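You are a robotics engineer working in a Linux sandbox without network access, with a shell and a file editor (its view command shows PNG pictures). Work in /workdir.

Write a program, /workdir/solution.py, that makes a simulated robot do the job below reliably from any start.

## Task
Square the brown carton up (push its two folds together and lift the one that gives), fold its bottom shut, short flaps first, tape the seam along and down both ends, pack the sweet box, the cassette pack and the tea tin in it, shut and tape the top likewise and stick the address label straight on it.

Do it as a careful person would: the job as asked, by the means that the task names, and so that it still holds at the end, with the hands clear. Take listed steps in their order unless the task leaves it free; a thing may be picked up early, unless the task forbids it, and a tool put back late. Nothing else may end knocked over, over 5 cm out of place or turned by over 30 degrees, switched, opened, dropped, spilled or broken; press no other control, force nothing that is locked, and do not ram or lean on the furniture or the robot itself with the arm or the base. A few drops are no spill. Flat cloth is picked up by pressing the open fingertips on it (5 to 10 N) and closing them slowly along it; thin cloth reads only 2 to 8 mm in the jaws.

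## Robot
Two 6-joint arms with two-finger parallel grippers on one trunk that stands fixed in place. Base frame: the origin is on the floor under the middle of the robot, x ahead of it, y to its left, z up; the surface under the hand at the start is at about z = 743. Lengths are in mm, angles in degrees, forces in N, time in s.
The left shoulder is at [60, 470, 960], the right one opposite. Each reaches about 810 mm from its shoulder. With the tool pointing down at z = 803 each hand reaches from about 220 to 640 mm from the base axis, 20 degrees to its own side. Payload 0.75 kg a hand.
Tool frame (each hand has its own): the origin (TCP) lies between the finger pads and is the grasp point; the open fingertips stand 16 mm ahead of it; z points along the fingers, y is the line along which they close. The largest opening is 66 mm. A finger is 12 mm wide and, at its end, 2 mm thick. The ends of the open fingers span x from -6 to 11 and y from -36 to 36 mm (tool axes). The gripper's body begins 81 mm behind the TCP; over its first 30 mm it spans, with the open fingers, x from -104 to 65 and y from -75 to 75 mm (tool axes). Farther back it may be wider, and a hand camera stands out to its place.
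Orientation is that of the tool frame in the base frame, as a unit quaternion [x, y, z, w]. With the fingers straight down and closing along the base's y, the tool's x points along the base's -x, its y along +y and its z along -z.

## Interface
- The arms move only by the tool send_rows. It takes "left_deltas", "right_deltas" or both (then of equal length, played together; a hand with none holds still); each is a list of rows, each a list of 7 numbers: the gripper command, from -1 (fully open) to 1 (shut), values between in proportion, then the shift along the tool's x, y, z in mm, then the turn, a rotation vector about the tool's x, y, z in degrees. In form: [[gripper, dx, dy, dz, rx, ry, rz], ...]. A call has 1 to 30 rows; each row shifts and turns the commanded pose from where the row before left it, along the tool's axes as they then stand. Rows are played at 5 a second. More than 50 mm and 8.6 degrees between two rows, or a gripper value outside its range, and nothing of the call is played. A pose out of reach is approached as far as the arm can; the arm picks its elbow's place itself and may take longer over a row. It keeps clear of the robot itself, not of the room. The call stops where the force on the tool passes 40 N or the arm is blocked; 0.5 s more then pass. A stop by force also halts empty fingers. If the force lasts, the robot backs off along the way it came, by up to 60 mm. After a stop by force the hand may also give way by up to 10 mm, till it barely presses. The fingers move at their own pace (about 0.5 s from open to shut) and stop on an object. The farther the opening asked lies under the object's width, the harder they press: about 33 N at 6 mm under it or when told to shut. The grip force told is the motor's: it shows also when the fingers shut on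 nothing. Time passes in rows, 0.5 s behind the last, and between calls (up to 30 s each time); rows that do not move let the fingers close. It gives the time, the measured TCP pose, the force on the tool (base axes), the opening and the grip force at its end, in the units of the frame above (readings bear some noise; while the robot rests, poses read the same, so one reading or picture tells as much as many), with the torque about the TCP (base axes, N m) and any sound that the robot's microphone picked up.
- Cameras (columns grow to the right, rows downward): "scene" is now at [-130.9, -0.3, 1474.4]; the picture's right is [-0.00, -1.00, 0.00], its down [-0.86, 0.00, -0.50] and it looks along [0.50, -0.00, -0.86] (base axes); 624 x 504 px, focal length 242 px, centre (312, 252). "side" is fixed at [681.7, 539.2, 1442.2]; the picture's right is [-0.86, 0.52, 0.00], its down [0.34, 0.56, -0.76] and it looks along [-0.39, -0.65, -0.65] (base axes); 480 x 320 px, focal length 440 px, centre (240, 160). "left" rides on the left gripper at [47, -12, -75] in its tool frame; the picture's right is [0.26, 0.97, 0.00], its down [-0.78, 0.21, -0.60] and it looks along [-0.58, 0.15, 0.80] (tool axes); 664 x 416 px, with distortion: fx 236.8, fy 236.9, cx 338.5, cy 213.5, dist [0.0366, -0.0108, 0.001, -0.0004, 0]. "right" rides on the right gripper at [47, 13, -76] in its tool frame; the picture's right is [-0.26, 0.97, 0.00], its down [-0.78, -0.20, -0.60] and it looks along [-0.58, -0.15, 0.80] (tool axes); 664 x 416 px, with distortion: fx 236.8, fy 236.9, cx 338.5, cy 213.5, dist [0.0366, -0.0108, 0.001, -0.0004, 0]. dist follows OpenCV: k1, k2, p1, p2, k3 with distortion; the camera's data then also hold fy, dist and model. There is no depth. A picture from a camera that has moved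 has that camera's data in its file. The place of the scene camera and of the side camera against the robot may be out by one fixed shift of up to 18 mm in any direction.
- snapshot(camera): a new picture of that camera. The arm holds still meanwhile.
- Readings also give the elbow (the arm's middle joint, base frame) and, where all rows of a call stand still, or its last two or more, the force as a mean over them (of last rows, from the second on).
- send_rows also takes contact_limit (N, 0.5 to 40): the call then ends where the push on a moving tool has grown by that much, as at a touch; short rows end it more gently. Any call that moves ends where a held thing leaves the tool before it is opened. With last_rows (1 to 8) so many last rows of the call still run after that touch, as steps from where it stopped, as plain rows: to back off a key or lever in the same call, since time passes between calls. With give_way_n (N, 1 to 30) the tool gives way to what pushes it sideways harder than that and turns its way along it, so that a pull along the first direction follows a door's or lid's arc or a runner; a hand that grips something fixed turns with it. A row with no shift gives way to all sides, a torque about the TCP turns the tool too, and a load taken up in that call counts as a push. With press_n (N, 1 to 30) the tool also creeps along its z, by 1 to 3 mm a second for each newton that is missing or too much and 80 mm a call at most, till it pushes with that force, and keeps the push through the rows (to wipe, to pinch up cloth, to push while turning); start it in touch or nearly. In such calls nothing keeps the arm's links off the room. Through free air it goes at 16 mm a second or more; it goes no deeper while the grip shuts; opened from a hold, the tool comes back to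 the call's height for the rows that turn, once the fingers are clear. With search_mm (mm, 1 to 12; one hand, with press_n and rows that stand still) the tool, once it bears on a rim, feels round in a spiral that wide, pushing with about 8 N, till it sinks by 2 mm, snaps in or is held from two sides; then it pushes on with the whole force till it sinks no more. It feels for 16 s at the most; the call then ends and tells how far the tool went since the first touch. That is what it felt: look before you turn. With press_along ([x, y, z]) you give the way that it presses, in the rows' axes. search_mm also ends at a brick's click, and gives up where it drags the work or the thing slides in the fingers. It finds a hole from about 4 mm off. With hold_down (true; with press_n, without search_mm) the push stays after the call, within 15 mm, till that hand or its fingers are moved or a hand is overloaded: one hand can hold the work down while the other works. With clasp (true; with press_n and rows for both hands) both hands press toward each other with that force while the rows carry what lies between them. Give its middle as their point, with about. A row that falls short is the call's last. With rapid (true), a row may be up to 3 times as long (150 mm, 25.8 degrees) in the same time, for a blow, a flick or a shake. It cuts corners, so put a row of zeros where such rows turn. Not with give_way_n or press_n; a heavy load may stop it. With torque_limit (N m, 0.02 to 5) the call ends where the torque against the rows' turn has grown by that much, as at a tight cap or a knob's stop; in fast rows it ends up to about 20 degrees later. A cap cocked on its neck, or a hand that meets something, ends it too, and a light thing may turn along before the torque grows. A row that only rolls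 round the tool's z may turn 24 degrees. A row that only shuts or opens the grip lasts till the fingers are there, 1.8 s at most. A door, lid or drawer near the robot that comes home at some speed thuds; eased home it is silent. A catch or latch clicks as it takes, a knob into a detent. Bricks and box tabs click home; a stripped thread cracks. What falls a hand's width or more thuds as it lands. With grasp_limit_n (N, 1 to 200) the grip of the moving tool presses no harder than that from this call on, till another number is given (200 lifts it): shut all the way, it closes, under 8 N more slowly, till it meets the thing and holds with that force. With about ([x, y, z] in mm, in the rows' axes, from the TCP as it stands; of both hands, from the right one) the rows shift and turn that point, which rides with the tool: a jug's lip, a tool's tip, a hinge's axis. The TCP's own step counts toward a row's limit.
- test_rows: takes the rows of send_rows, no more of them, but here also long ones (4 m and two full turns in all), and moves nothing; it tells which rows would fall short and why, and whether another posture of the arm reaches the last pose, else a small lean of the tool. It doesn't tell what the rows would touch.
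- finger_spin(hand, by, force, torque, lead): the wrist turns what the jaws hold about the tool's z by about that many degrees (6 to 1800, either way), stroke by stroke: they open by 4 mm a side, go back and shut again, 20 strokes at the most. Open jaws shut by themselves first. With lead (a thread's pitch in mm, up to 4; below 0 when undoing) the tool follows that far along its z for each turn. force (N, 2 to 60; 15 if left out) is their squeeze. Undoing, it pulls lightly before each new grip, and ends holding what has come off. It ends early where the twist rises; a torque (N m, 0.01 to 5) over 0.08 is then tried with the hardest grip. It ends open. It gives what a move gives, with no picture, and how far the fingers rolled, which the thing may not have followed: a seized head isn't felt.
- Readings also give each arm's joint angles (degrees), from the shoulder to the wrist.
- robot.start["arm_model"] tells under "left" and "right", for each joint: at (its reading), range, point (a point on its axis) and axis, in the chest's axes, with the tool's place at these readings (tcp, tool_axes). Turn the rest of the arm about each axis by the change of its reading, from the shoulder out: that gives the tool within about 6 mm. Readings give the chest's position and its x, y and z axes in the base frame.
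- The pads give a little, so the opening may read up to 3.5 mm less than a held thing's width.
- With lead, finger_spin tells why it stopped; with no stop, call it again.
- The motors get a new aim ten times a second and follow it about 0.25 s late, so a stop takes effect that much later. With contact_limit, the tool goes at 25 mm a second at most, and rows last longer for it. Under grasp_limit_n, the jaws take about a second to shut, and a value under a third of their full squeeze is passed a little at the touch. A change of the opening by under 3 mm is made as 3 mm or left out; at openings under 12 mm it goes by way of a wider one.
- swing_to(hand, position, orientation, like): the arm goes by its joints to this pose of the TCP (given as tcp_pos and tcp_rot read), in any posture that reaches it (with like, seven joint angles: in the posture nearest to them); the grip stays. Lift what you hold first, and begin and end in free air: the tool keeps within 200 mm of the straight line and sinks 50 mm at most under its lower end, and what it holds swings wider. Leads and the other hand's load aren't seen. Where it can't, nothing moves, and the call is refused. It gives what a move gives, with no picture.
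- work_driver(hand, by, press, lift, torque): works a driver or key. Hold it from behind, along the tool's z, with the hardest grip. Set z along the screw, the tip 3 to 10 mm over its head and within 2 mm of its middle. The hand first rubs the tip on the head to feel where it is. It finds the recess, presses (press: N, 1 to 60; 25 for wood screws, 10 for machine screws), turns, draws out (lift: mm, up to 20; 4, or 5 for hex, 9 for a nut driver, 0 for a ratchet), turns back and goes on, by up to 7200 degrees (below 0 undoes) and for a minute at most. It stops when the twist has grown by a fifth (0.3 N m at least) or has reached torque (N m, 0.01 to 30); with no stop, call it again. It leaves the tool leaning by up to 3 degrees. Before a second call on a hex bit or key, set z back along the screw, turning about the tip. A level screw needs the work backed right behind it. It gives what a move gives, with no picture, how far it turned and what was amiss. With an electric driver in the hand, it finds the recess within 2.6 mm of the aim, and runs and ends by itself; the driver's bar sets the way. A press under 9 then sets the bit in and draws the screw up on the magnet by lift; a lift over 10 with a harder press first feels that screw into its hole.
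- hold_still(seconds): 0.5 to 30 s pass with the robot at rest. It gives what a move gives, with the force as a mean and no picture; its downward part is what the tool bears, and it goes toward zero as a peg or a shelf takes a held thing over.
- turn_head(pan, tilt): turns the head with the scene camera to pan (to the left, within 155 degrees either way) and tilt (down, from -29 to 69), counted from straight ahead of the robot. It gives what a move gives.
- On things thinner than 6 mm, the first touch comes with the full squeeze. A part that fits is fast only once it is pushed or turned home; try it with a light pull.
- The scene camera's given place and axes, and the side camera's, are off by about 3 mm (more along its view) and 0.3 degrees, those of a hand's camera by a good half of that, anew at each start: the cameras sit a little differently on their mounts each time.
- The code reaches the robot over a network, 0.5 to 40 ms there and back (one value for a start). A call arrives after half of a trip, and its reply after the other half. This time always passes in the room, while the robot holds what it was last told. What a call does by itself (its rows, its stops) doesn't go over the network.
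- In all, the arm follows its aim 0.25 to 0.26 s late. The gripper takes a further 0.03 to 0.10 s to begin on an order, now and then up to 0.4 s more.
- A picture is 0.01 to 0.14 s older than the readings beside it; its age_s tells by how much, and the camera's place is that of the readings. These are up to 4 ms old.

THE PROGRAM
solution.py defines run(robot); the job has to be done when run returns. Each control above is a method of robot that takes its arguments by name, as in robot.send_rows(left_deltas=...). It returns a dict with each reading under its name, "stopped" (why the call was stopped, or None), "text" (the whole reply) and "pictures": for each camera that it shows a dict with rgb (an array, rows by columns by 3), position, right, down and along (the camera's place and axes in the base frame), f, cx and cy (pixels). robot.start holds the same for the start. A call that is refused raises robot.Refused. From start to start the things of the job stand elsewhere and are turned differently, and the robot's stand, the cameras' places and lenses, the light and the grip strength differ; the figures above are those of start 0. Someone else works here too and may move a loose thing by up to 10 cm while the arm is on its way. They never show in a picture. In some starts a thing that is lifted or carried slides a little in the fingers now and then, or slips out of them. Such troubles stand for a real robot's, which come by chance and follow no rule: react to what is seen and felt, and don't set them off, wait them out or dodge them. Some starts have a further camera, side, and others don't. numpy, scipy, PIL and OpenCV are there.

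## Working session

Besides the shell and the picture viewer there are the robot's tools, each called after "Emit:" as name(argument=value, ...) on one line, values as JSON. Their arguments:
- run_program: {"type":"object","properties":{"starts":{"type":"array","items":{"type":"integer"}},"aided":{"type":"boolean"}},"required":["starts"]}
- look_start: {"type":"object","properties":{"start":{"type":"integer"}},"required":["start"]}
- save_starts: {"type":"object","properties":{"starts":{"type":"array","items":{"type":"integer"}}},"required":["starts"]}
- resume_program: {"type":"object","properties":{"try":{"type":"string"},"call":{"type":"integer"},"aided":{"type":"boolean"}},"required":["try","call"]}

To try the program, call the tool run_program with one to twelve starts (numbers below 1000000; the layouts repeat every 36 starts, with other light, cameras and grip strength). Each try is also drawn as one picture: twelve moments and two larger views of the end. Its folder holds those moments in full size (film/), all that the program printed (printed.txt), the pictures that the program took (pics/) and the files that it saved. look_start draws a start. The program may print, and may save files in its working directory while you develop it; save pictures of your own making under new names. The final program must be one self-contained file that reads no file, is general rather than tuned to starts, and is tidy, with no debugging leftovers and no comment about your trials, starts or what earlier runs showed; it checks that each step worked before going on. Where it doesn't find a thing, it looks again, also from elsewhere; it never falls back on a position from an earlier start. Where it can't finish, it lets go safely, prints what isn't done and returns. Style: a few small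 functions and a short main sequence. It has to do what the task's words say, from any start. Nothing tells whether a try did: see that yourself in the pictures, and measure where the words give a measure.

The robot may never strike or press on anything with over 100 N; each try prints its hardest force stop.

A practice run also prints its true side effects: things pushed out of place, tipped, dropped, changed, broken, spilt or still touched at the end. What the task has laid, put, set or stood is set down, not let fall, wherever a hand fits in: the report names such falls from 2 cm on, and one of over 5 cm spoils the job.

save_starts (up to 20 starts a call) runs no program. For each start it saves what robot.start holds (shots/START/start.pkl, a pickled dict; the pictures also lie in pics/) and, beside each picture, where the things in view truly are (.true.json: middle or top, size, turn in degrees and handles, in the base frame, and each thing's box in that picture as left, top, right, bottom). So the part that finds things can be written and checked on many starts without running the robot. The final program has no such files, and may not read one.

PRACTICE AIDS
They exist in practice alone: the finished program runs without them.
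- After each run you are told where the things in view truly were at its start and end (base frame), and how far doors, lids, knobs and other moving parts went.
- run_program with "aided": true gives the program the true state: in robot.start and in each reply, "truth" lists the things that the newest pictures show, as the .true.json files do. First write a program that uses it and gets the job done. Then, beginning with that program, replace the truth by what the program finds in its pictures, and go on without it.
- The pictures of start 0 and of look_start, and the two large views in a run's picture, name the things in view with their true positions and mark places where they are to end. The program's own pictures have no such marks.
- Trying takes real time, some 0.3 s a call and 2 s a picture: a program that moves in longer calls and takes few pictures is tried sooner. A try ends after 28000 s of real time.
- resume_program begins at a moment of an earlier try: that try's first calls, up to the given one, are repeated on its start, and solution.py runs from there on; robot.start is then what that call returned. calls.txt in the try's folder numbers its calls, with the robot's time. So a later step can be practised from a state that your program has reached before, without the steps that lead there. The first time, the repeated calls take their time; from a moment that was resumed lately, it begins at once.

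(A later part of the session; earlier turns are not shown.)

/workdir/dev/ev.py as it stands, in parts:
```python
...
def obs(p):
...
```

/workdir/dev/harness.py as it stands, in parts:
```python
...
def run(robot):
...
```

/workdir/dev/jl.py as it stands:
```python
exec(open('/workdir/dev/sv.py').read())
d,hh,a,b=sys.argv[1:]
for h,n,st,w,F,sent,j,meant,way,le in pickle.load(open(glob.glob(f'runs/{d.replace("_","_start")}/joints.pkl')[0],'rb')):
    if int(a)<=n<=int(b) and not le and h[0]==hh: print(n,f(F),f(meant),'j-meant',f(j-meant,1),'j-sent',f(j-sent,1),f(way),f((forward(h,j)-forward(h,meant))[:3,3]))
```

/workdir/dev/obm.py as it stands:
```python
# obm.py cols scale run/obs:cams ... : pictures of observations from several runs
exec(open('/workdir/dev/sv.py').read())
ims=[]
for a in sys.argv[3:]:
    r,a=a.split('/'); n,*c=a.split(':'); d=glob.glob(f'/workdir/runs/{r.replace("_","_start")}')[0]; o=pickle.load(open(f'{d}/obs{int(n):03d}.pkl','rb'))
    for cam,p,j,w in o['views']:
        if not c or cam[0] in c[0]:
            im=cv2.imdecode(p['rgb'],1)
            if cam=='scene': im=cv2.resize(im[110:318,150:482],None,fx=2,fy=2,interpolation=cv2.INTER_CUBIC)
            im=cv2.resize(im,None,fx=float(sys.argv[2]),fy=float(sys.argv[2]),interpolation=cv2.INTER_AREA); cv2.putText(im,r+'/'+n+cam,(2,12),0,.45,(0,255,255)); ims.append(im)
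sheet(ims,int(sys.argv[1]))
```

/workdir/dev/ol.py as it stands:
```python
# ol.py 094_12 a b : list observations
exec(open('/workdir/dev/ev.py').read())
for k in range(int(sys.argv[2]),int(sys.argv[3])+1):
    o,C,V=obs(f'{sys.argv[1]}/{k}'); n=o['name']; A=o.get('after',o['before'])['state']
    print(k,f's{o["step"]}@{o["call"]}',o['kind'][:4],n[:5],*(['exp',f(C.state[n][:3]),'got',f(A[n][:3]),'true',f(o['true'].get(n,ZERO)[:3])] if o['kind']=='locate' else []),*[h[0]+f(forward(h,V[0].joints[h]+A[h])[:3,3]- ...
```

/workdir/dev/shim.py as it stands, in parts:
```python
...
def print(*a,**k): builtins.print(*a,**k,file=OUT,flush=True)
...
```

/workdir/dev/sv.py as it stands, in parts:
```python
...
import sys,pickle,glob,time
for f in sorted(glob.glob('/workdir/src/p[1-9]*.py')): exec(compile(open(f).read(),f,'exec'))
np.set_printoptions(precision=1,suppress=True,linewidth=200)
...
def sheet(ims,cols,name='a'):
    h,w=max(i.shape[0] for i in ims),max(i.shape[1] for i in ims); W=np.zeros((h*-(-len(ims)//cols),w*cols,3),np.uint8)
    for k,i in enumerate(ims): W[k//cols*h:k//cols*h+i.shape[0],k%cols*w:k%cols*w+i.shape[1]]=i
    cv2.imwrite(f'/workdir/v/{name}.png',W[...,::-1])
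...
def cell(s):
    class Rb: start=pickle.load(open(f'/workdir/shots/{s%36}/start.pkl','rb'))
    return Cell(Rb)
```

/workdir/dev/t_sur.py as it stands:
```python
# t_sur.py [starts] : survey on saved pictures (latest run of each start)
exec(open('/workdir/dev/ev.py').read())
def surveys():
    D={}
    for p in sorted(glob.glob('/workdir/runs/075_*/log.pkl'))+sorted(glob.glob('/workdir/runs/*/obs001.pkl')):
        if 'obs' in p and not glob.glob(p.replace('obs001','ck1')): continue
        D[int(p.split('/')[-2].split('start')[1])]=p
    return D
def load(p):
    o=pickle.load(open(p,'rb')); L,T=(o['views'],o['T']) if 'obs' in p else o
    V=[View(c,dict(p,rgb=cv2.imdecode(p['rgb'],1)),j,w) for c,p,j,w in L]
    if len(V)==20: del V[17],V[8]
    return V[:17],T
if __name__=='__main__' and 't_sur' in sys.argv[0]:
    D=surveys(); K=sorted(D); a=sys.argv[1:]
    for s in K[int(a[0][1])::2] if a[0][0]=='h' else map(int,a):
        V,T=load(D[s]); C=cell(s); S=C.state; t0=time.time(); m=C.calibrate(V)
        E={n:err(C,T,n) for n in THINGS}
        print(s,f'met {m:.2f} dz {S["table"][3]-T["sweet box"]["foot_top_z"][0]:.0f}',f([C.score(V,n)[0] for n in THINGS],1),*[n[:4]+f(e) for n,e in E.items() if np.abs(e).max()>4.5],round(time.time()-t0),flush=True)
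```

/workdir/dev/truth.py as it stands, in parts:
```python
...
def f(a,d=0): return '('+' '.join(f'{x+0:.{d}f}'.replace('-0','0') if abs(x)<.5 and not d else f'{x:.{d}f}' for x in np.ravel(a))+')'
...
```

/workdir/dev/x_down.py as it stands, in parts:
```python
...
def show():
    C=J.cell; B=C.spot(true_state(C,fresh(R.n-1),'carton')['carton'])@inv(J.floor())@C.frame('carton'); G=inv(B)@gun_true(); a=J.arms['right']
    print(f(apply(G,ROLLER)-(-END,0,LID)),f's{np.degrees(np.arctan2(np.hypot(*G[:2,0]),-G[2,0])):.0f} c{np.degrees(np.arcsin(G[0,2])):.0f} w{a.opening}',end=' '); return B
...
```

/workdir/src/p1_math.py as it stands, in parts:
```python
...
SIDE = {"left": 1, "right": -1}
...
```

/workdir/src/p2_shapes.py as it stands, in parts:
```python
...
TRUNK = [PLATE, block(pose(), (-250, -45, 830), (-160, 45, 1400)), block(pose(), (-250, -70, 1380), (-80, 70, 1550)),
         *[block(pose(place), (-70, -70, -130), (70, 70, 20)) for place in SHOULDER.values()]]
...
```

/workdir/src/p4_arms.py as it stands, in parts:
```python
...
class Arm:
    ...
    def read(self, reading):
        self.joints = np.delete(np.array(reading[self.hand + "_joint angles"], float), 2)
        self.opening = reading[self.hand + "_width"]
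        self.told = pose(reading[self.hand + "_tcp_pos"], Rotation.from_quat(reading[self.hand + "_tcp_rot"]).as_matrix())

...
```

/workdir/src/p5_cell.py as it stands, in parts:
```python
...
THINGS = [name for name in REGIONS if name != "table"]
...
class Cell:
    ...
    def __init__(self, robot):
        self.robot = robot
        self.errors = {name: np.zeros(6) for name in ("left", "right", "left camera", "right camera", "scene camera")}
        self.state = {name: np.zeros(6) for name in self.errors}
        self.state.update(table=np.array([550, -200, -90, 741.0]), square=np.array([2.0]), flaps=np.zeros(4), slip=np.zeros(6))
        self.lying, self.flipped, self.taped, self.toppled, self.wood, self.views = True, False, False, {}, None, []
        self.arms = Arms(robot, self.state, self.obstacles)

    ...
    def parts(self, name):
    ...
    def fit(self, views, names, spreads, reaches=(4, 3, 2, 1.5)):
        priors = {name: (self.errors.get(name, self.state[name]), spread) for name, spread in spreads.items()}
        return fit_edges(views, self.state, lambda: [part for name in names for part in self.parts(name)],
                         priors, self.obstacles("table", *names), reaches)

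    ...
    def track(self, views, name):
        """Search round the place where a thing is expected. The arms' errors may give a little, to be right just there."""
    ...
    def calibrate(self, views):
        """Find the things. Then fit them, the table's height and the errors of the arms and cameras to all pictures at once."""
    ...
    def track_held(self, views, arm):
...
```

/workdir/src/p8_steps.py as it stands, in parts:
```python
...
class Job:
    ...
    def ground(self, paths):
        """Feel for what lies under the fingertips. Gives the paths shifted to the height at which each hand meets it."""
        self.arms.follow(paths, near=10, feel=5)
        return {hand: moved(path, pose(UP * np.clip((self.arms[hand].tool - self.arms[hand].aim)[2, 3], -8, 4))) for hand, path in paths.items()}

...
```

```bash
cd /workdir; ./o2 108; cat /tmp/o1 /tmp/o2
```

```text
== 108_start9
0:survey@1 s4(330 -130 -90) t7(385 -110 -40) 7:drag@112 g(0) g(-1 0) 8:square@140 g(-2 -2) [o18 cart moved 29] 10:bend@177 !! 185  21 (right hand): the held thing left the tool; the commanded pose is n [0.0, -0.5, 1.3] [-0.4, -1.0, 1.9] 11:tape@191 o28 carto (90) (91 100 91 100) (390 -104 -42) err (0) (-1 -20 1 -20) (1 -1 0 0) !! 238  21 (right hand): the held thing left the tool; the commanded pose is n [-1.1, 0.5, 5.3] [0.0, 1.3, 0.2] FAILED the tape gun is not where it should be bring approach reach o30 sought tape (288 -727 -6 0) False [218.0, -634.0, 774.0] 67.0 175 FAILED the right arm finds no free way tape attempt recover o34 carto (90) (91 102 91 102) (393 -101 -42) err (-1) (-3 -18 -1 -21) (1 -2 0 0) o35 tape (206 -633 65) err (82 -94 -71 0) the tape gun is not where it should be FAILED the tape gun is not where it should be bring pick approach o36 sought tape (288 -727 -6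 0) F
== 108_start20
0:survey@1 
== 108_start21
0:survey@1 
== 108_start25
0:survey@1 swee(-1 -6 -2) cass(-2 -6 0) tea (-2 -8 0) feed(-3 -7 0) cart(-2 -6 -1) leaf(-4 -4 0) s3(330 -55 -90) t9(410 -110 -40) 7:drag@113 g(-3) g(4 -3) 8:square@139 g(4 -4) !! 149  6 (left hand):  at 41 N (the rea [2.4, -4.1, 0.9] [0.8, 0.0, -0.2] FAILED  6 (left hand):  a square follow follow g(4 -4) !! 166  6 (left hand):  at 43 N (the rea [2.2, -3.5, 2.9] [0.7, 1.4, -0.4] FAILED  6 (left hand):  a square follow follow !! 182  6 (left hand):  at 44 N (the rea [-3.2, 5.8, 9.2] [-0.7, -0.4, 7.1] FAILED  6 (left hand):  a square ground ground !! 198  6 (left hand):  at 48 N (the rea [-2.4, 5.1, 7.4] [-0.9, -0.1, 6.9] FAILED  6 (left hand):  a square ground ground Not done: squaring the carton, and all that follows it ( 6 (left hand):  at 48 N (the readings are from after the stop); the commanded pose is now the measured one). cpu 172 t 466.5 
== 108_start26
0:survey@1 cart(4 3 0) s6(380 -130 -90) t7(410 -110 -40) 7:drag@103 g(0) g(-1 0) 8:square@129 g(-3 0) [o16 cart moved 27] 10:bend@165 !! 174  21 (right hand): the held thing left the tool; the commanded pose is n [-1.9, 3.3, -0.4] [-0.1, -1.1, 3.4] 19:tape@395 o64 held tape slid (5 -2 0) err (9 -6 -1) 24:park@523 cpu 305 t 1455.8 
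== 108_start28
0:survey@1 tape(-5 -3 0) cart(0 -4 0) leaf(-1 -4 0) s7(355 -130 -90) t7(410 -110 -40) 7:drag@112 g(-1) g(-2 -1) 8:square@138 g(0 -2) g(0 -2) 11:tape@201 o32 held tape slid (-1 0 -1) err (6 -3 -7) 24:park@526 cpu 307 t 1483.5 
== 108_start30
0:survey@1 s7(380 -105 -90) t6(410 -110 -40) 3:shelve@85 FAILED the sweet box is not where it should be shelve pick rise o9 sought sweet (418 118 91 0) False [420.0, 119.0, 753.0] 91.0 0 7:drag@119 g(-1) 8:square@130 g(-4 -2) g(-2 -2) [o17 cart moved 26] 24:park@509 cpu 306 t 1445.3 
== 108_start32
0:survey@1 tape(5 1 0) s7(355 -130 -90) t8(410 -110 -40) 1:shelve@53 [o2 cass moved 74] 2:shelve@72 o7 held tea t slid (-2 1 20) err (-2 1 4) 7:drag@105 g(2) g(-2 3) g(-2 3) g(-1 2) 8:square@157 g(-3 -1) 10:bend@195 !! 205  21 (left hand): the held thing left the tool; the commanded pose is no [-1.8, 2.5, -0.8] [1.8, 1.8, 2.6] !! 206  1 (left hand): the held thing left the tool; the commanded pose is now [-1.6, 3.5, -1.2] [0.8, 0.5, 0.3] 11:tape@211 truth misfit (5) [o28 cart moved 30] [flaps (88 95 90 93) (88 93 90 114)] 19:tape@431 o69 held tape slid (-7 1 12) err (1 2 0) 24:park@543 cpu 326 t 1482.9 
== 108_start34
0:survey@1 tape(6 4 0) cart(5 1 1) s7(355 -130 -90) t6(410 -110 -40) 7:drag@102 g(-1) [o12 cart moved 27] o12 carto (2) (0 0 0 0) (375 -156 -78) err (0) (0 0 0 0) (-15 1 3 0) g(0 -2) 8:square@136 g(-3 -4) 11:tape@185 [232 refused ] o31 held tape slid (-8 9 5) err (2 -1 6) 19:tape@404 [453 refused ] o64 held tape slid (-16 3 11) err (-1 -1 3) o65 held tape slid (-6 11 3) err (6 -4 7) 24:park@520 cpu 303 t 1432.5 
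== 108_start35
0:survey@1 
== 108_start40
0:survey@1 
== 108_start48
0:survey@1 s6(355 -130 -83) t5(410 -110 -40) 7:drag@115 g(0) g(1 0) 8:square@140 g(-3 -1) g(-2 -2) 22:label@509 [521 refused ] 24:park@542 cpu 318 t 1513.7 
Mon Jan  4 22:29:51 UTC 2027
0 met 0.73 dz -1.4 rms (2.7) 80
2 met 0.68 dz 0.1 rms (2.9) tape(-5 -4 0) 83
4 met 0.62 dz 2.4 rms (2.8) 75
6 met 0.66 dz -1.9 rms (6.0) cass(2 -5 -1) tape(-5 -4 -1) feed(0 -6 -0) cart(-5 -3 -1) leaf(-3 -9 -1) 90
8 met 0.72 dz 0.4 rms (2.0) 88
10 met 0.44 dz -1.5 rms (31.3) cart(-54 45 -86) 149
12 met 0.66 dz -0.3 rms (1.7) 104
14 met 0.72 dz -0.0 rms (4.5) tape(5 4 -0) cart(4 6 0) 103
16 met 0.68 dz 1.4 rms (3.6) tape(5 4 1) 99
1 met 0.65 dz 1.2 rms (2.3) 85
3 met 0.71 dz 1.4 rms (1.6) 81
5 met 0.71 dz -0.7 rms (1.6) 80
7 met 0.64 dz -0.1 rms (1.6) 89
9 met 0.64 dz 1.1 rms (2.0) 80
11 met 0.64 dz 1.3 rms (3.8) leaf(6 2 0) 101
13 met 0.67 dz 0.3 rms (2.5) 95
15 met 0.74 dz -1.0 rms (2.5) tape(5 -1 -0) 96
17 met 0.70 dz -0.7 rms (1.6) 111
```

```bash
cd /workdir; for s in 20 21 35 40; do ls -la runs/108_start$s | head -8; tail -2 runs/108_start$s/calls.txt; cat runs/108_start$s/printed.txt | tail -5; done 2>&1 | cut -c1-150 | head -50; free -m; nproc; W=3000 ./o2 108 9
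```

```text
total 124
drwxr-xr-x   4 agent agent   4096 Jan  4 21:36 .
drwxr-xr-x 183 agent agent   4096 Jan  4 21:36 ..
drwxr-xr-x   2 agent agent   4096 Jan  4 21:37 .link
-rw-r--r--   1 agent agent     11 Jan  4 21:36 out.txt
drwxr-xr-x   2 agent agent   4096 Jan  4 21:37 pics
-rw-r--r--   1 agent agent      0 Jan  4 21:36 printed.txt
-rw-r--r--   1 agent agent 106432 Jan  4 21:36 solution.py
tail: cannot open 'runs/108_start20/calls.txt' for reading: No such file or directory
total 124
drwxr-xr-x   4 agent agent   4096 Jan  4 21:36 .
drwxr-xr-x 183 agent agent   4096 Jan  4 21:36 ..
drwxr-xr-x   2 agent agent   4096 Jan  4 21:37 .link
-rw-r--r--   1 agent agent     11 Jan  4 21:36 out.txt
drwxr-xr-x   2 agent agent   4096 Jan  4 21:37 pics
-rw-r--r--   1 agent agent      0 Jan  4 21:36 printed.txt
-rw-r--r--   1 agent agent 106432 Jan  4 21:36 solution.py
tail: cannot open 'runs/108_start21/calls.txt' for reading: No such file or directory
total 124
drwxr-xr-x   4 agent agent   4096 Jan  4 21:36 .
drwxr-xr-x 183 agent agent   4096 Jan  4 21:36 ..
drwxr-xr-x   2 agent agent   4096 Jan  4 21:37 .link
-rw-r--r--   1 agent agent     11 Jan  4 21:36 out.txt
drwxr-xr-x   2 agent agent   4096 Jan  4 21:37 pics
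-rw-r--r--   1 agent agent      0 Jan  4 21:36 printed.txt
-rw-r--r--   1 agent agent 106432 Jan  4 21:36 solution.py
tail: cannot open 'runs/108_start35/calls.txt' for reading: No such file or directory
total 124
drwxr-xr-x   4 agent agent   4096 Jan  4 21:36 .
drwxr-xr-x 183 agent agent   4096 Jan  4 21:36 ..
drwxr-xr-x   2 agent agent   4096 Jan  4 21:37 .link
-rw-r--r--   1 agent agent     11 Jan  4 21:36 out.txt
drwxr-xr-x   2 agent agent   4096 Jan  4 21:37 pics
-rw-r--r--   1 agent agent      0 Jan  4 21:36 printed.txt
-rw-r--r--   1 agent agent 106432 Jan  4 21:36 solution.py
tail: cannot open 'runs/108_start40/calls.txt' for reading: No such file or directory
               total        used        free      shared  buff/cache   available
Mem:            3984         397        3219          13         613        3587
Swap:              0           0           0
2
== 108_start9
0:survey@1 s4(330 -130 -90) t7(385 -110 -40) 7:drag@112 g(0) g(-1 0) 8:square@140 g(-2 -2) [o18 cart moved 29] 10:bend@177 !! 185  21 (right hand): the held thing left the tool; the commanded pose is n [0.0, -0.5, 1.3] [-0.4, -1.0, 1.9] 11:tape@191 o28 carto (90) (91 100 91 100) (390 -104 -42) err (0) (-1 -20 1 -20) (1 -1 0 0) !! 238  21 (right hand): the held thing left the tool; the commanded pose is n [-1.1, 0.5, 5.3] [0.0, 1.3, 0.2] FAILED the tape gun is not where it should be bring approach reach o30 sought tape (288 -727 -6 0) False [218.0, -634.0, 774.0] 67.0 175 FAILED the right arm finds no free way tape attempt recover o34 carto (90) (91 102 91 102) (393 -101 -42) err (-1) (-3 -18 -1 -21) (1 -2 0 0) o35 tape (206 -633 65) err (82 -94 -71 0) the tape gun is not where it should be FAILED the tape gun is not where it should be bring pick approach o36 sought tape (288 -727 -6 0) False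 [206.0, -633.0, 774.0] 65.0 176 FAILED the right arm finds no free way tape attempt recover o39 carto (90) (91 102 54 100) (391 -102 -42) err (0) (0 -18 -1 -21) (0 -1 0 0) o40 carto (90) (91 102 91 101) (390 -103 -42) err (0) (0 -18 -1 -21) (1 -1 0 0) o41 tape (206 -633 65) err (82 -94 -71 0) the tape gun is not where it should be FAILED the tape gun is not where it should be bring pick approach o42 sought tape (288 -727 -6 0) False [206.0, -633.0, 774.0] 65.0 176 FAILED the right arm finds no free way tape attempt recover o45 carto (90) (91 100 54 99) (390 -104 -43) err (0) (0 -17 -2 -20) (-1 0 0 0) o46 carto (90) (91 100 91 100) (389 -104 -43) err (-1) (-3 -18 0 -21) (2 -2 -1 0) o47 tape (206 -633 65) err (82 -94 -71 0) the tape gun is not where it should be FAILED the tape gun is not where it should be bring pick approach KeyError('too many failures') [('attempt', 1786), ('tape', 1711), ('attempt', 1788), ('let_go', 1954)] cpu 410 t 1161.8 
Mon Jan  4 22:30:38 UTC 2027
```

```bash
cd /workdir; export OMP_NUM_THREADS=1; timeout 200 python3 dev/ol.py 108_25 11 18; timeout 100 python3 dev/jl.py 108_25 l 125 170; timeout 100 python3 dev/obm.py 3 0.75 108_25/13 108_25/15 108_9/29 108_9/30:s
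```

```text
11 s5@105 loca tape  exp (455 -385 9) got (454 -384 8) true (456 -384 9) r(409 -411 93)
12 s5@113 loca tape  exp (455 -385 -6) got (454 -383 -6) true (455 -382 -6) l(-51 -2 199) r(401 -395 90)
13 s7@117 loca carto exp (470 -18 -90) got (469 -18 -89) true (471 -12 -89) r(424 -80 71)
14 s7@124 loca carto exp (330 -55 -90) got (345 -54 -91) true (346 -50 -91) l(-51 -2 199) r(286 -120 69)
15 s7@132 loca carto exp (345 -54 -91) got (346 -56 -91) true (346 -50 -91) l(346 37 68) r(343 -152 73)
16 s7@139 loca carto exp (330 -55 -90) got (333 -57 -89) true (334 -51 -88) l(326 33 73) r(337 -152 68)
17 s8@146 loca carto exp (333 -57 -89) got (334 -54 -88) true (334 -51 -88) l(330 78 73) r(343 -307 84)
18 s8@163 loca carto exp (334 -54 -88) got (334 -55 -88) true (334 -50 -88) l(329 80 71) r(344 -302 83)
126 (0) (103 28 73 -0 79 135) j-meant (0.1 -0.2 0.0 0.2 0.1 0.0) j-sent (0.1 2.2 0.9 0.1 -0.1 -0.2) (0 -1 -1 1 1 1) (-2 1 1)
127 (0) (54 38 81 7 53 -40) j-meant (18.4 -10.0 -3.8 -2.7 13.4 38.3) j-sent (0.2 0.4 0.0 -0.2 0.2 0.3) (-1 1 1 1 -1 -1) (-148 -59 104)
128 (0) (54 38 81 7 53 -40) j-meant (-0.1 0.1 0.2 0.2 0.1 -0.3) j-sent (0.1 0.5 -0.1 0.1 0.3 -0.2) (-1 1 1 1 -1 -1) (-1 1 -2)
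133 (0) (54 42 82 8 49 -40) j-meant (-0.0 0.0 0.1 0.0 -0.0 0.2) j-sent (0.1 0.4 -0.2 -0.1 0.2 0.2) (-1 1 1 1 -1 -1) (-0 0 -1)
134 (10) (54 44 82 8 48 -41) j-meant (-0.1 -0.8 0.0 0.2 0.1 -0.1) j-sent (0.0 -2.3 -0.7 0.2 0.3 0.0) (-1 1 1 1 -1 -1) (2 -1 7)
135 (7) (56 41 86 7 45 -34) j-meant (-0.6 -0.3 -0.1 -0.5 -0.3 -0.5) j-sent (-0.7 0.8 -0.7 -0.2 -0.1 -0.8) (1 -1 1 -1 -1 1) (7 1 4)
136 (0) (56 36 85 6 51 -33) j-meant (0.0 0.3 -0.3 -0.1 0.1 0.0) j-sent (-0.1 2.7 0.5 0.1 -0.1 -0.3) (1 -1 -1 -1 1 1) (0 -0 -1)
140 (0) (50 28 102 20 37 127) j-meant (0.8 1.2 -2.1 -1.6 1.7 -18.9) j-sent (0.2 2.5 -0.3 -0.1 0.2 -0.4) (-1 -1 1 1 -1 1) (-1 -6 -1)
141 (0) (50 28 102 20 37 127) j-meant (-0.0 0.2 -0.2 0.4 0.2 -0.2) j-sent (0.1 2.4 -0.4 0.3 0.4 -0.5) (-1 -1 1 1 -1 1) (-0 -1 -0)
147 (0) (50 34 104 25 30 124) j-meant (-0.1 -0.1 -0.1 0.2 0.3 -0.4) j-sent (0.0 0.3 -0.4 0.1 0.6 -0.3) (-1 1 1 1 -1 -1) (-0 -0 1)
148 (10) (50 35 104 26 28 122) j-meant (-0.2 -0.8 0.1 0.2 0.6 -0.5) j-sent (-0.1 -2.2 -0.7 0.5 0.9 -0.5) (-1 1 1 1 -1 -1) (0 0 5)
151 (0) (50 35 102 24 30 124) j-meant (-0.1 -1.0 0.0 -0.7 0.3 0.8) j-sent (0.0 1.3 -0.3 -0.7 0.2 0.8) (-1 -1 1 1 1 -1) (3 -1 8)
153 (0) (50 25 101 20 40 130) j-meant (-0.2 -0.9 -0.1 -0.3 -0.0 0.2) j-sent (-0.1 1.4 0.7 -0.0 -0.1 -0.2) (-1 -1 -1 -1 1 1) (4 -0 8)
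155 (0) (-10 -34 125 -0 70 1) j-meant (-1.0 -0.9 -0.6 0.6 0.7 -0.5) j-sent (-0.9 0.5 -0.8 1.0 0.6 -0.6) (-1 -1 1 -1 1 -1) (-2 2 7)
159 (0) (50 28 103 20 36 128) j-meant (-0.1 0.1 0.1 -0.3 -0.2 0.1) j-sent (-0.3 0.3 0.8 -0.4 0.2 -0.3) (1 1 -1 1 -1 1) (1 1 -2)
164 (0) (50 34 104 24 30 124) j-meant (0.0 0.0 0.2 -0.1 -0.4 0.2) j-sent (-0.0 0.2 -0.0 -0.2 -0.0 0.2) (-0 1 1 1 -1 -1) (-0 1 -1)
165 (10) (50 35 104 26 29 122) j-meant (-0.2 -0.8 0.3 0.3 0.3 -0.3) j-sent (-0.2 -2.4 -0.4 0.4 0.5 -0.3) (-0 1 1 1 -1 -1) (0 0 5)
168 (0) (50 35 102 24 30 125) j-meant (-0.2 -0.8 0.2 0.1 0.0 -0.1) j-sent (-0.1 1.3 -0.0 -0.0 -0.2 -0.1) (-1 -1 1 1 1 -1) (2 -0 6)
170 (0) (50 25 101 20 40 130) j-meant (0.1 -0.9 -0.2 -0.7 -0.0 0.8) j-sent (0.1 1.2 0.7 -0.5 -0.2 0.4) (-1 -1 -1 -1 1 1) (2 -1 8)
```

View /workdir/v/a.png

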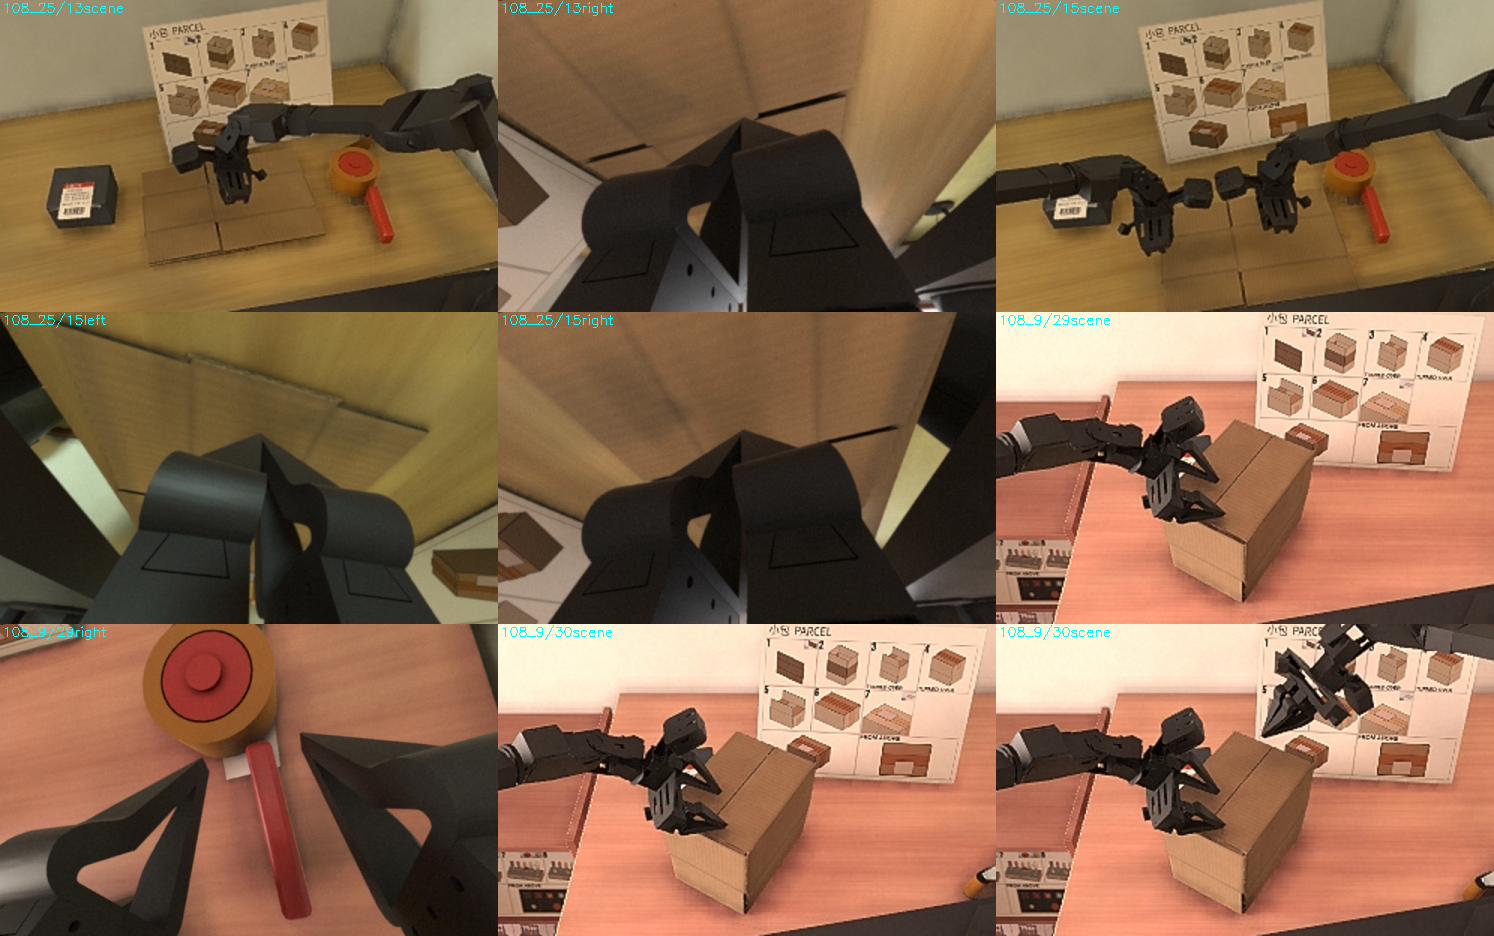

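```bash
cd /workdir; export OMP_NUM_THREADS=1; for s in 20 21 35 40; do ls runs/108_start$s/pics | wc -l; done
cat > /tmp/a.py <<'E'
exec(open('/workdir/dev/t_sur.py').read())
D=surveys()
for s in map(int,sys.argv[1:]):
    V,T=load(D[s]); o=pickle.load(open(D[s],'rb')); C=cell(s); b=copy.deepcopy(o['after']); C.state.update(b.pop('state')); C.wood=b['wood']; S=C.state
    def rep(t,met):
        print(s,t,'dz',f(S['table'][3]-T['sweet box']['foot_top_z'][0],1),'met',f(met*100)); print('   ',*[k[0]+k[-3:]+f(S[k],1) for k in C.errors]); print('   ',*[n[:4]+f(err(C,T,n)) for n in THINGS])
    P={n:(20,20,5*(n!='tea tin'),0) for n in THINGS}; P.update({"table": (0, 0, 0, 10), "scene camera": [9] * 3 + [0.3] * 3})
    for h in SIDE: P.update({h: (1.5, 0.7, 0.7, 3, 3, 3), h + " camera": [0] * 3 + [0.2] * 3})
    rep('again',C.fit(V,[*THINGS,'plate'],P,(2,)))
    if s==25: sheet([cv2.resize(show(v,S,[p for n in [*THINGS,'plate'] for p in C.parts(n)],others=TRUNK),None,fx=.8,fy=.8,interpolation=cv2.INTER_AREA) for v in V[:9]],3)
    for n in THINGS: S[n][:3]-=err(C,T,n)
    S['table'][3]=T['sweet box']['foot_top_z'][0]
    rep('truth',C.fit(V,[*THINGS,'plate'],{k:v for k,v in P.items() if k in C.errors},(12,8,5,3,2,2)))
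    rep('free',C.fit(V,[*THINGS,'plate'],P,(3,2,2,2)))
E
(timeout 500 python3 /tmp/a.py 25 > /tmp/o1 &  timeout 500 python3 /tmp/a.py 32 > /tmp/o2; wait); cat /tmp/o1 /tmp/o2
```

```text
44
44
44
44
25 again dz (3.5) met (88 15 63 50 53 52 37 39 55 29 62 47 48 45 58 50 63)
    left(0.2 -1.1 0.5 0.4 -0.2 -1.0) rght(-0.6 0.0 0.1 0.8 0.8 -2.9) lera(-0.0 -3.5 6.3 0.3 -0.5 -0.1) rera(2.8 2.0 -1.4 0.1 -0.0 -0.0) sera(-10.6 -3.6 -3.2 0.0 -0.3 -0.0)
    swee(-1 -6 -2) cass(-2 -6 0) tea (-2 -8 -0) tape(-1 -1 0) feed(-3 -7 1) cart(-1 -6 -1) leaf(-4 -4 -0)
25 truth dz (0.0) met (88 35 35 37 32 47 44 55 37 35 50 61 39 55 66 40 65)
    left(-0.3 -1.4 1.2 0.5 -0.4 -1.7) rght(-0.5 0.2 -0.1 0.9 0.7 -2.9) lera(-0.0 -3.5 6.3 0.0 -0.6 -0.2) rera(2.8 2.0 -1.4 0.1 0.0 -0.0) sera(-8.4 0.6 1.3 0.0 -0.0 -0.0)
    swee(0 0 0) cass(0 0 0) tea (0 0 -0) tape(0 0 0) feed(0 0 0) cart(0 0 0) leaf(0 0 0)
25 free dz (0.7) met (89 45 37 36 49 50 43 52 41 64 52 56 44 52 65 40 65)
    left(-0.3 -1.4 1.2 0.5 -0.4 -1.9) rght(-0.5 0.2 -0.1 0.9 0.7 -2.9) lera(-0.0 -3.5 6.3 -0.0 -0.6 -0.3) rera(2.8 2.0 -1.4 0.1 0.0 -0.0) sera(-8.8 0.2 0.6 0.0 -0.1 0.0)
    swee(-1 -0 0) cass(-1 -1 -0) tea (-1 1 -0) tape(-0 1 1) feed(-1 -1 1) cart(-0 -1 -0) leaf(-0 1 -0)
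32 again dz (-0.9) met (88 70 83 64 77 72 70 88 70 66 68 57 51 59 78 72 34)
    left(0.4 0.4 -0.2 -1.9 0.5 1.0) rght(1.9 0.2 -0.2 -4.8 -1.0 -2.4) lera(-0.1 -0.4 -0.1 -0.0 -0.0 0.1) rera(-0.8 -0.0 4.9 -0.1 0.1 -0.0) sera(5.1 5.0 -3.0 0.3 0.0 -0.2)
    swee(-0 2 0) cass(-1 3 1) tea (0 2 -0) tape(5 1 0) feed(1 2 1) cart(0 3 1) leaf(-1 2 -0)
32 truth dz (0.0) met (90 67 76 60 79 70 71 87 62 53 51 49 39 52 73 68 46)
    left(0.5 0.5 -0.4 -1.9 0.5 0.9) rght(1.8 0.3 -0.2 -4.8 -0.8 -2.6) lera(-0.1 -0.4 -0.1 0.1 0.1 -0.0) rera(-0.8 -0.0 4.9 -0.2 0.0 0.1) sera(3.5 6.2 -4.7 0.3 -0.1 -0.3)
    swee(0 0 0) cass(0 0 0) tea (0 0 -0) tape(0 0 0) feed(0 0 0) cart(0 0 0) leaf(0 0 0)
32 free dz (-0.7) met (89 73 80 62 81 74 66 92 69 73 59 52 45 55 77 79 33)
    left(0.4 0.4 -0.2 -1.9 0.5 1.0) rght(2.0 0.2 -0.2 -4.8 -1.0 -2.4) lera(-0.1 -0.4 -0.1 -0.0 0.0 0.0) rera(-0.8 -0.0 4.9 -0.0 0.1 -0.0) sera(4.4 8.5 -4.7 0.2 -0.1 -0.3)
    swee(-0 2 0) cass(-1 3 1) tea (0 2 -0) tape(5 1 0) feed(1 2 1) cart(-0 2 -0) leaf(-1 2 -0)
```

View /workdir/v/a.png

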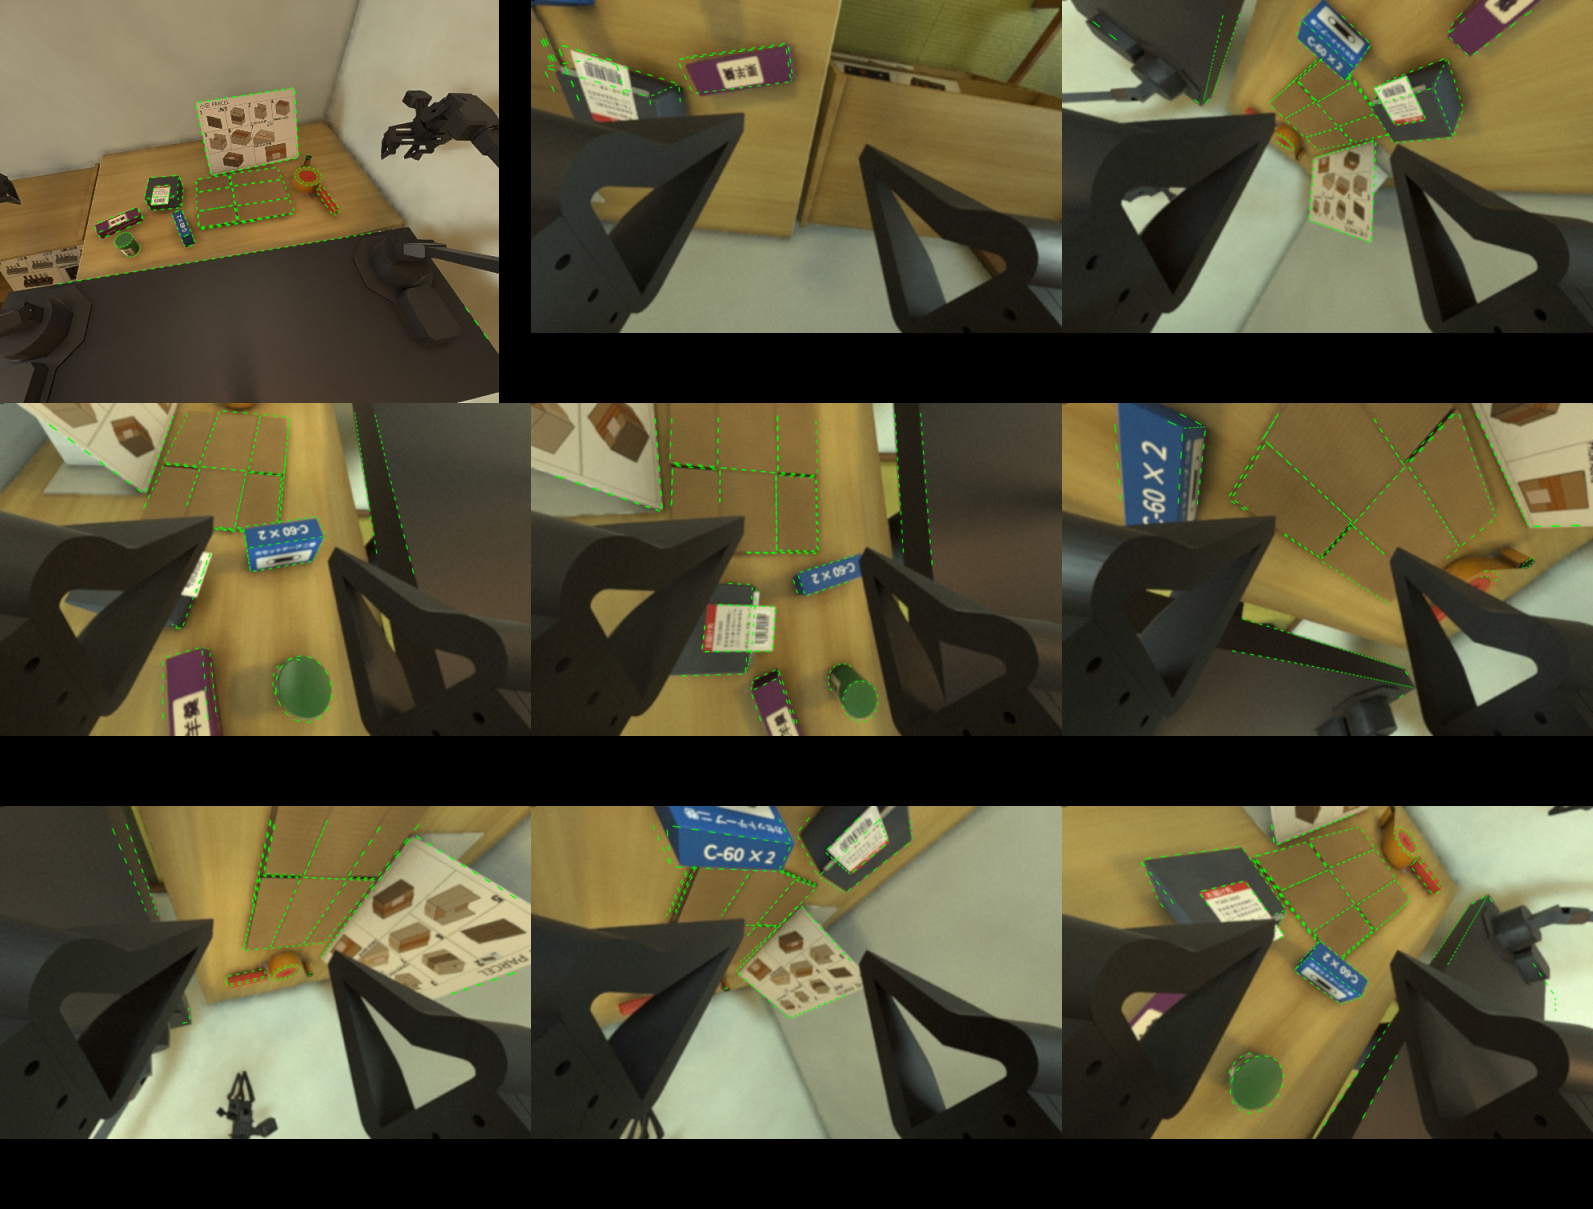

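```bash
cd /workdir; export OMP_NUM_THREADS=1; dmesg 2>/dev/null | tail -3; cat /sys/fs/cgroup/memory.events 2>/dev/null; cat > /tmp/a.py <<'E'
exec(open('/workdir/dev/t_sur.py').read())
import cProfile,pstats,resource
D=surveys(); V,T=load(D[26]); C=cell(26)
cProfile.run('C.calibrate(V)','/tmp/prof'); pstats.Stats('/tmp/prof').sort_stats('cumtime').print_stats(22); print(resource.getrusage(0).ru_maxrss/1000)
E
cat > /tmp/b.py <<'E'
exec(open('/workdir/dev/ev.py').read())
import cProfile,pstats,resource
def go():
    for k in range(2,80,3):
        try: o,C,V=obs(f'108_26/{k}')
        except IndexError: break
        t=time.time()
        if o['kind']=='locate': C.track(V,o['name'])
        if o['kind']=='held': C.track_held(V,C.arms[o['hand']])
        print(o['name'][:4],round(time.time()-t,1),end=' ')
cProfile.run('go()','/tmp/prof2'); pstats.Stats('/tmp/prof2').sort_stats('cumtime').print_stats(28); print(resource.getrusage(0).ru_maxrss/1000)
E
(timeout 500 python3 /tmp/a.py > /tmp/o1 &  timeout 500 python3 /tmp/b.py > /tmp/o2; wait); cat /tmp/o1 /tmp/o2 | grep -v '^$' | sed 's#/workdir/src/##; s#/usr/.*/##' | cut -c1-130
```

```text
Mon Jan  4 22:32:57 2027    /tmp/prof
         20025891 function calls (20025881 primitive calls) in 90.200 seconds
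   Ordered by: cumulative time
   List reduced from 266 to 22 due to restriction <22>
   ncalls  tottime  percall  cumtime  percall filename:lineno(function)
        1    0.000    0.000   90.207   90.207 {built-in method builtins.exec}
        1    0.000    0.000   90.207   90.207 <string>:1(<module>)
        1    0.001    0.001   90.207   90.207 p5_cell.py:167(calibrate)
       10    0.000    0.000   81.518    8.152 p5_cell.py:112(find)
      519    0.046    0.000   76.601    0.148 p5_cell.py:77(score)
       10    0.074    0.007   76.351    7.635 p5_cell.py:83(scan)
     1191    0.892    0.001   76.250    0.064 p3_vision.py:175(match)
     4156   10.711    0.003   55.904    0.013 p3_vision.py:65(hidden)
     2379    0.172    0.000   55.596    0.023 p3_vision.py:177(mean_in_sight)
   954590   44.617    0.000   44.617    0.000 {method 'reduce' of 'numpy.ufunc' objects}
    57689    0.043    0.000   19.633    0.000 {method 'max' of 'numpy.ndarray' objects}
   119244    0.065    0.000   19.182    0.000 {method 'min' of 'numpy.ndarray' objects}
     1777    1.904    0.001   12.751    0.007 p3_vision.py:77(seen_strokes)
       42    0.067    0.002   10.043    0.239 p3_vision.py:142(fit_edges)
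       40    0.001    0.000   10.034    0.251 p5_cell.py:72(fit)
   401068    9.154    0.000    9.349    0.000 p1_math.py:106(apply)
    21333    0.043    0.000    7.721    0.000 p3_vision.py:31(project)
     1380    0.999    0.001    6.706    0.005 p3_vision.py:110(edge_score)
       10    0.001    0.000    5.167    0.517 p5_cell.py:100(fit_best)
   578576    0.385    0.000    4.670    0.000 p1_math.py:52(norm)
356.272
cass 1.0 swee 1.0 tea  0.3 cart 2.7 cart 4.3 cart 3.9 cart 4.3 cart 4.5 cart 4.0 tape 0.4 cart 2.8 cart 2.8 cart 2.7 swee 0.8 swee
         17100071 function calls (17098417 primitive calls) in 50.447 seconds
   Ordered by: cumulative time
   List reduced from 271 to 28 due to restriction <28>
   ncalls  tottime  percall  cumtime  percall filename:lineno(function)
        1    0.000    0.000   50.463   50.463 {built-in method builtins.exec}
        1    0.000    0.000   50.463   50.463 <string>:1(<module>)
        1    0.005    0.005   50.463   50.463 /tmp/b.py:3(go)
       22    0.001    0.000   49.578    2.254 p5_cell.py:116(track)
      312    0.013    0.000   38.164    0.122 p5_cell.py:77(score)
      772    0.330    0.000   37.879    0.049 p3_vision.py:175(match)
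       22    0.019    0.001   36.032    1.638 p5_cell.py:83(scan)
     3244    5.454    0.002   28.551    0.009 p3_vision.py:65(hidden)
     1544    0.048    0.000   27.153    0.018 p3_vision.py:177(mean_in_sight)
   741680   22.032    0.000   22.032    0.000 {method 'reduce' of 'numpy.ufunc' objects}
       24    0.003    0.000   14.126    0.589 p5_cell.py:100(fit_best)
       94    0.003    0.000   11.853    0.126 p5_cell.py:72(fit)
       94    0.095    0.001   11.792    0.125 p3_vision.py:142(fit_edges)
     1700    1.334    0.001    9.821    0.006 p3_vision.py:77(seen_strokes)
   113456    0.053    0.000    9.732    0.000 {method 'min' of 'numpy.ndarray' objects}
    52049    0.029    0.000    9.691    0.000 {method 'max' of 'numpy.ndarray' objects}
    22847    0.041    0.000    5.015    0.000 p3_vision.py:31(project)
     5256    0.056    0.000    4.625    0.001 p3_vision.py:154(misses)
   329170    4.269    0.000    4.420    0.000 p1_math.py:106(apply)
    28525    0.163    0.000    3.293    0.000 p3_vision.py:13(place)
      772    0.355    0.000    2.793    0.004 p3_vision.py:110(edge_score)
   418821    0.266    0.000    2.665    0.000 p1_math.py:52(norm)
    35484    0.022    0.000    2.659    0.000 p1_math.py:152(forward)
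    35567    0.801    0.000    2.642    0.000 p1_math.py:142(links)
   293681    0.318    0.000    1.866    0.000 p1_math.py:80(rot)
165.172
```

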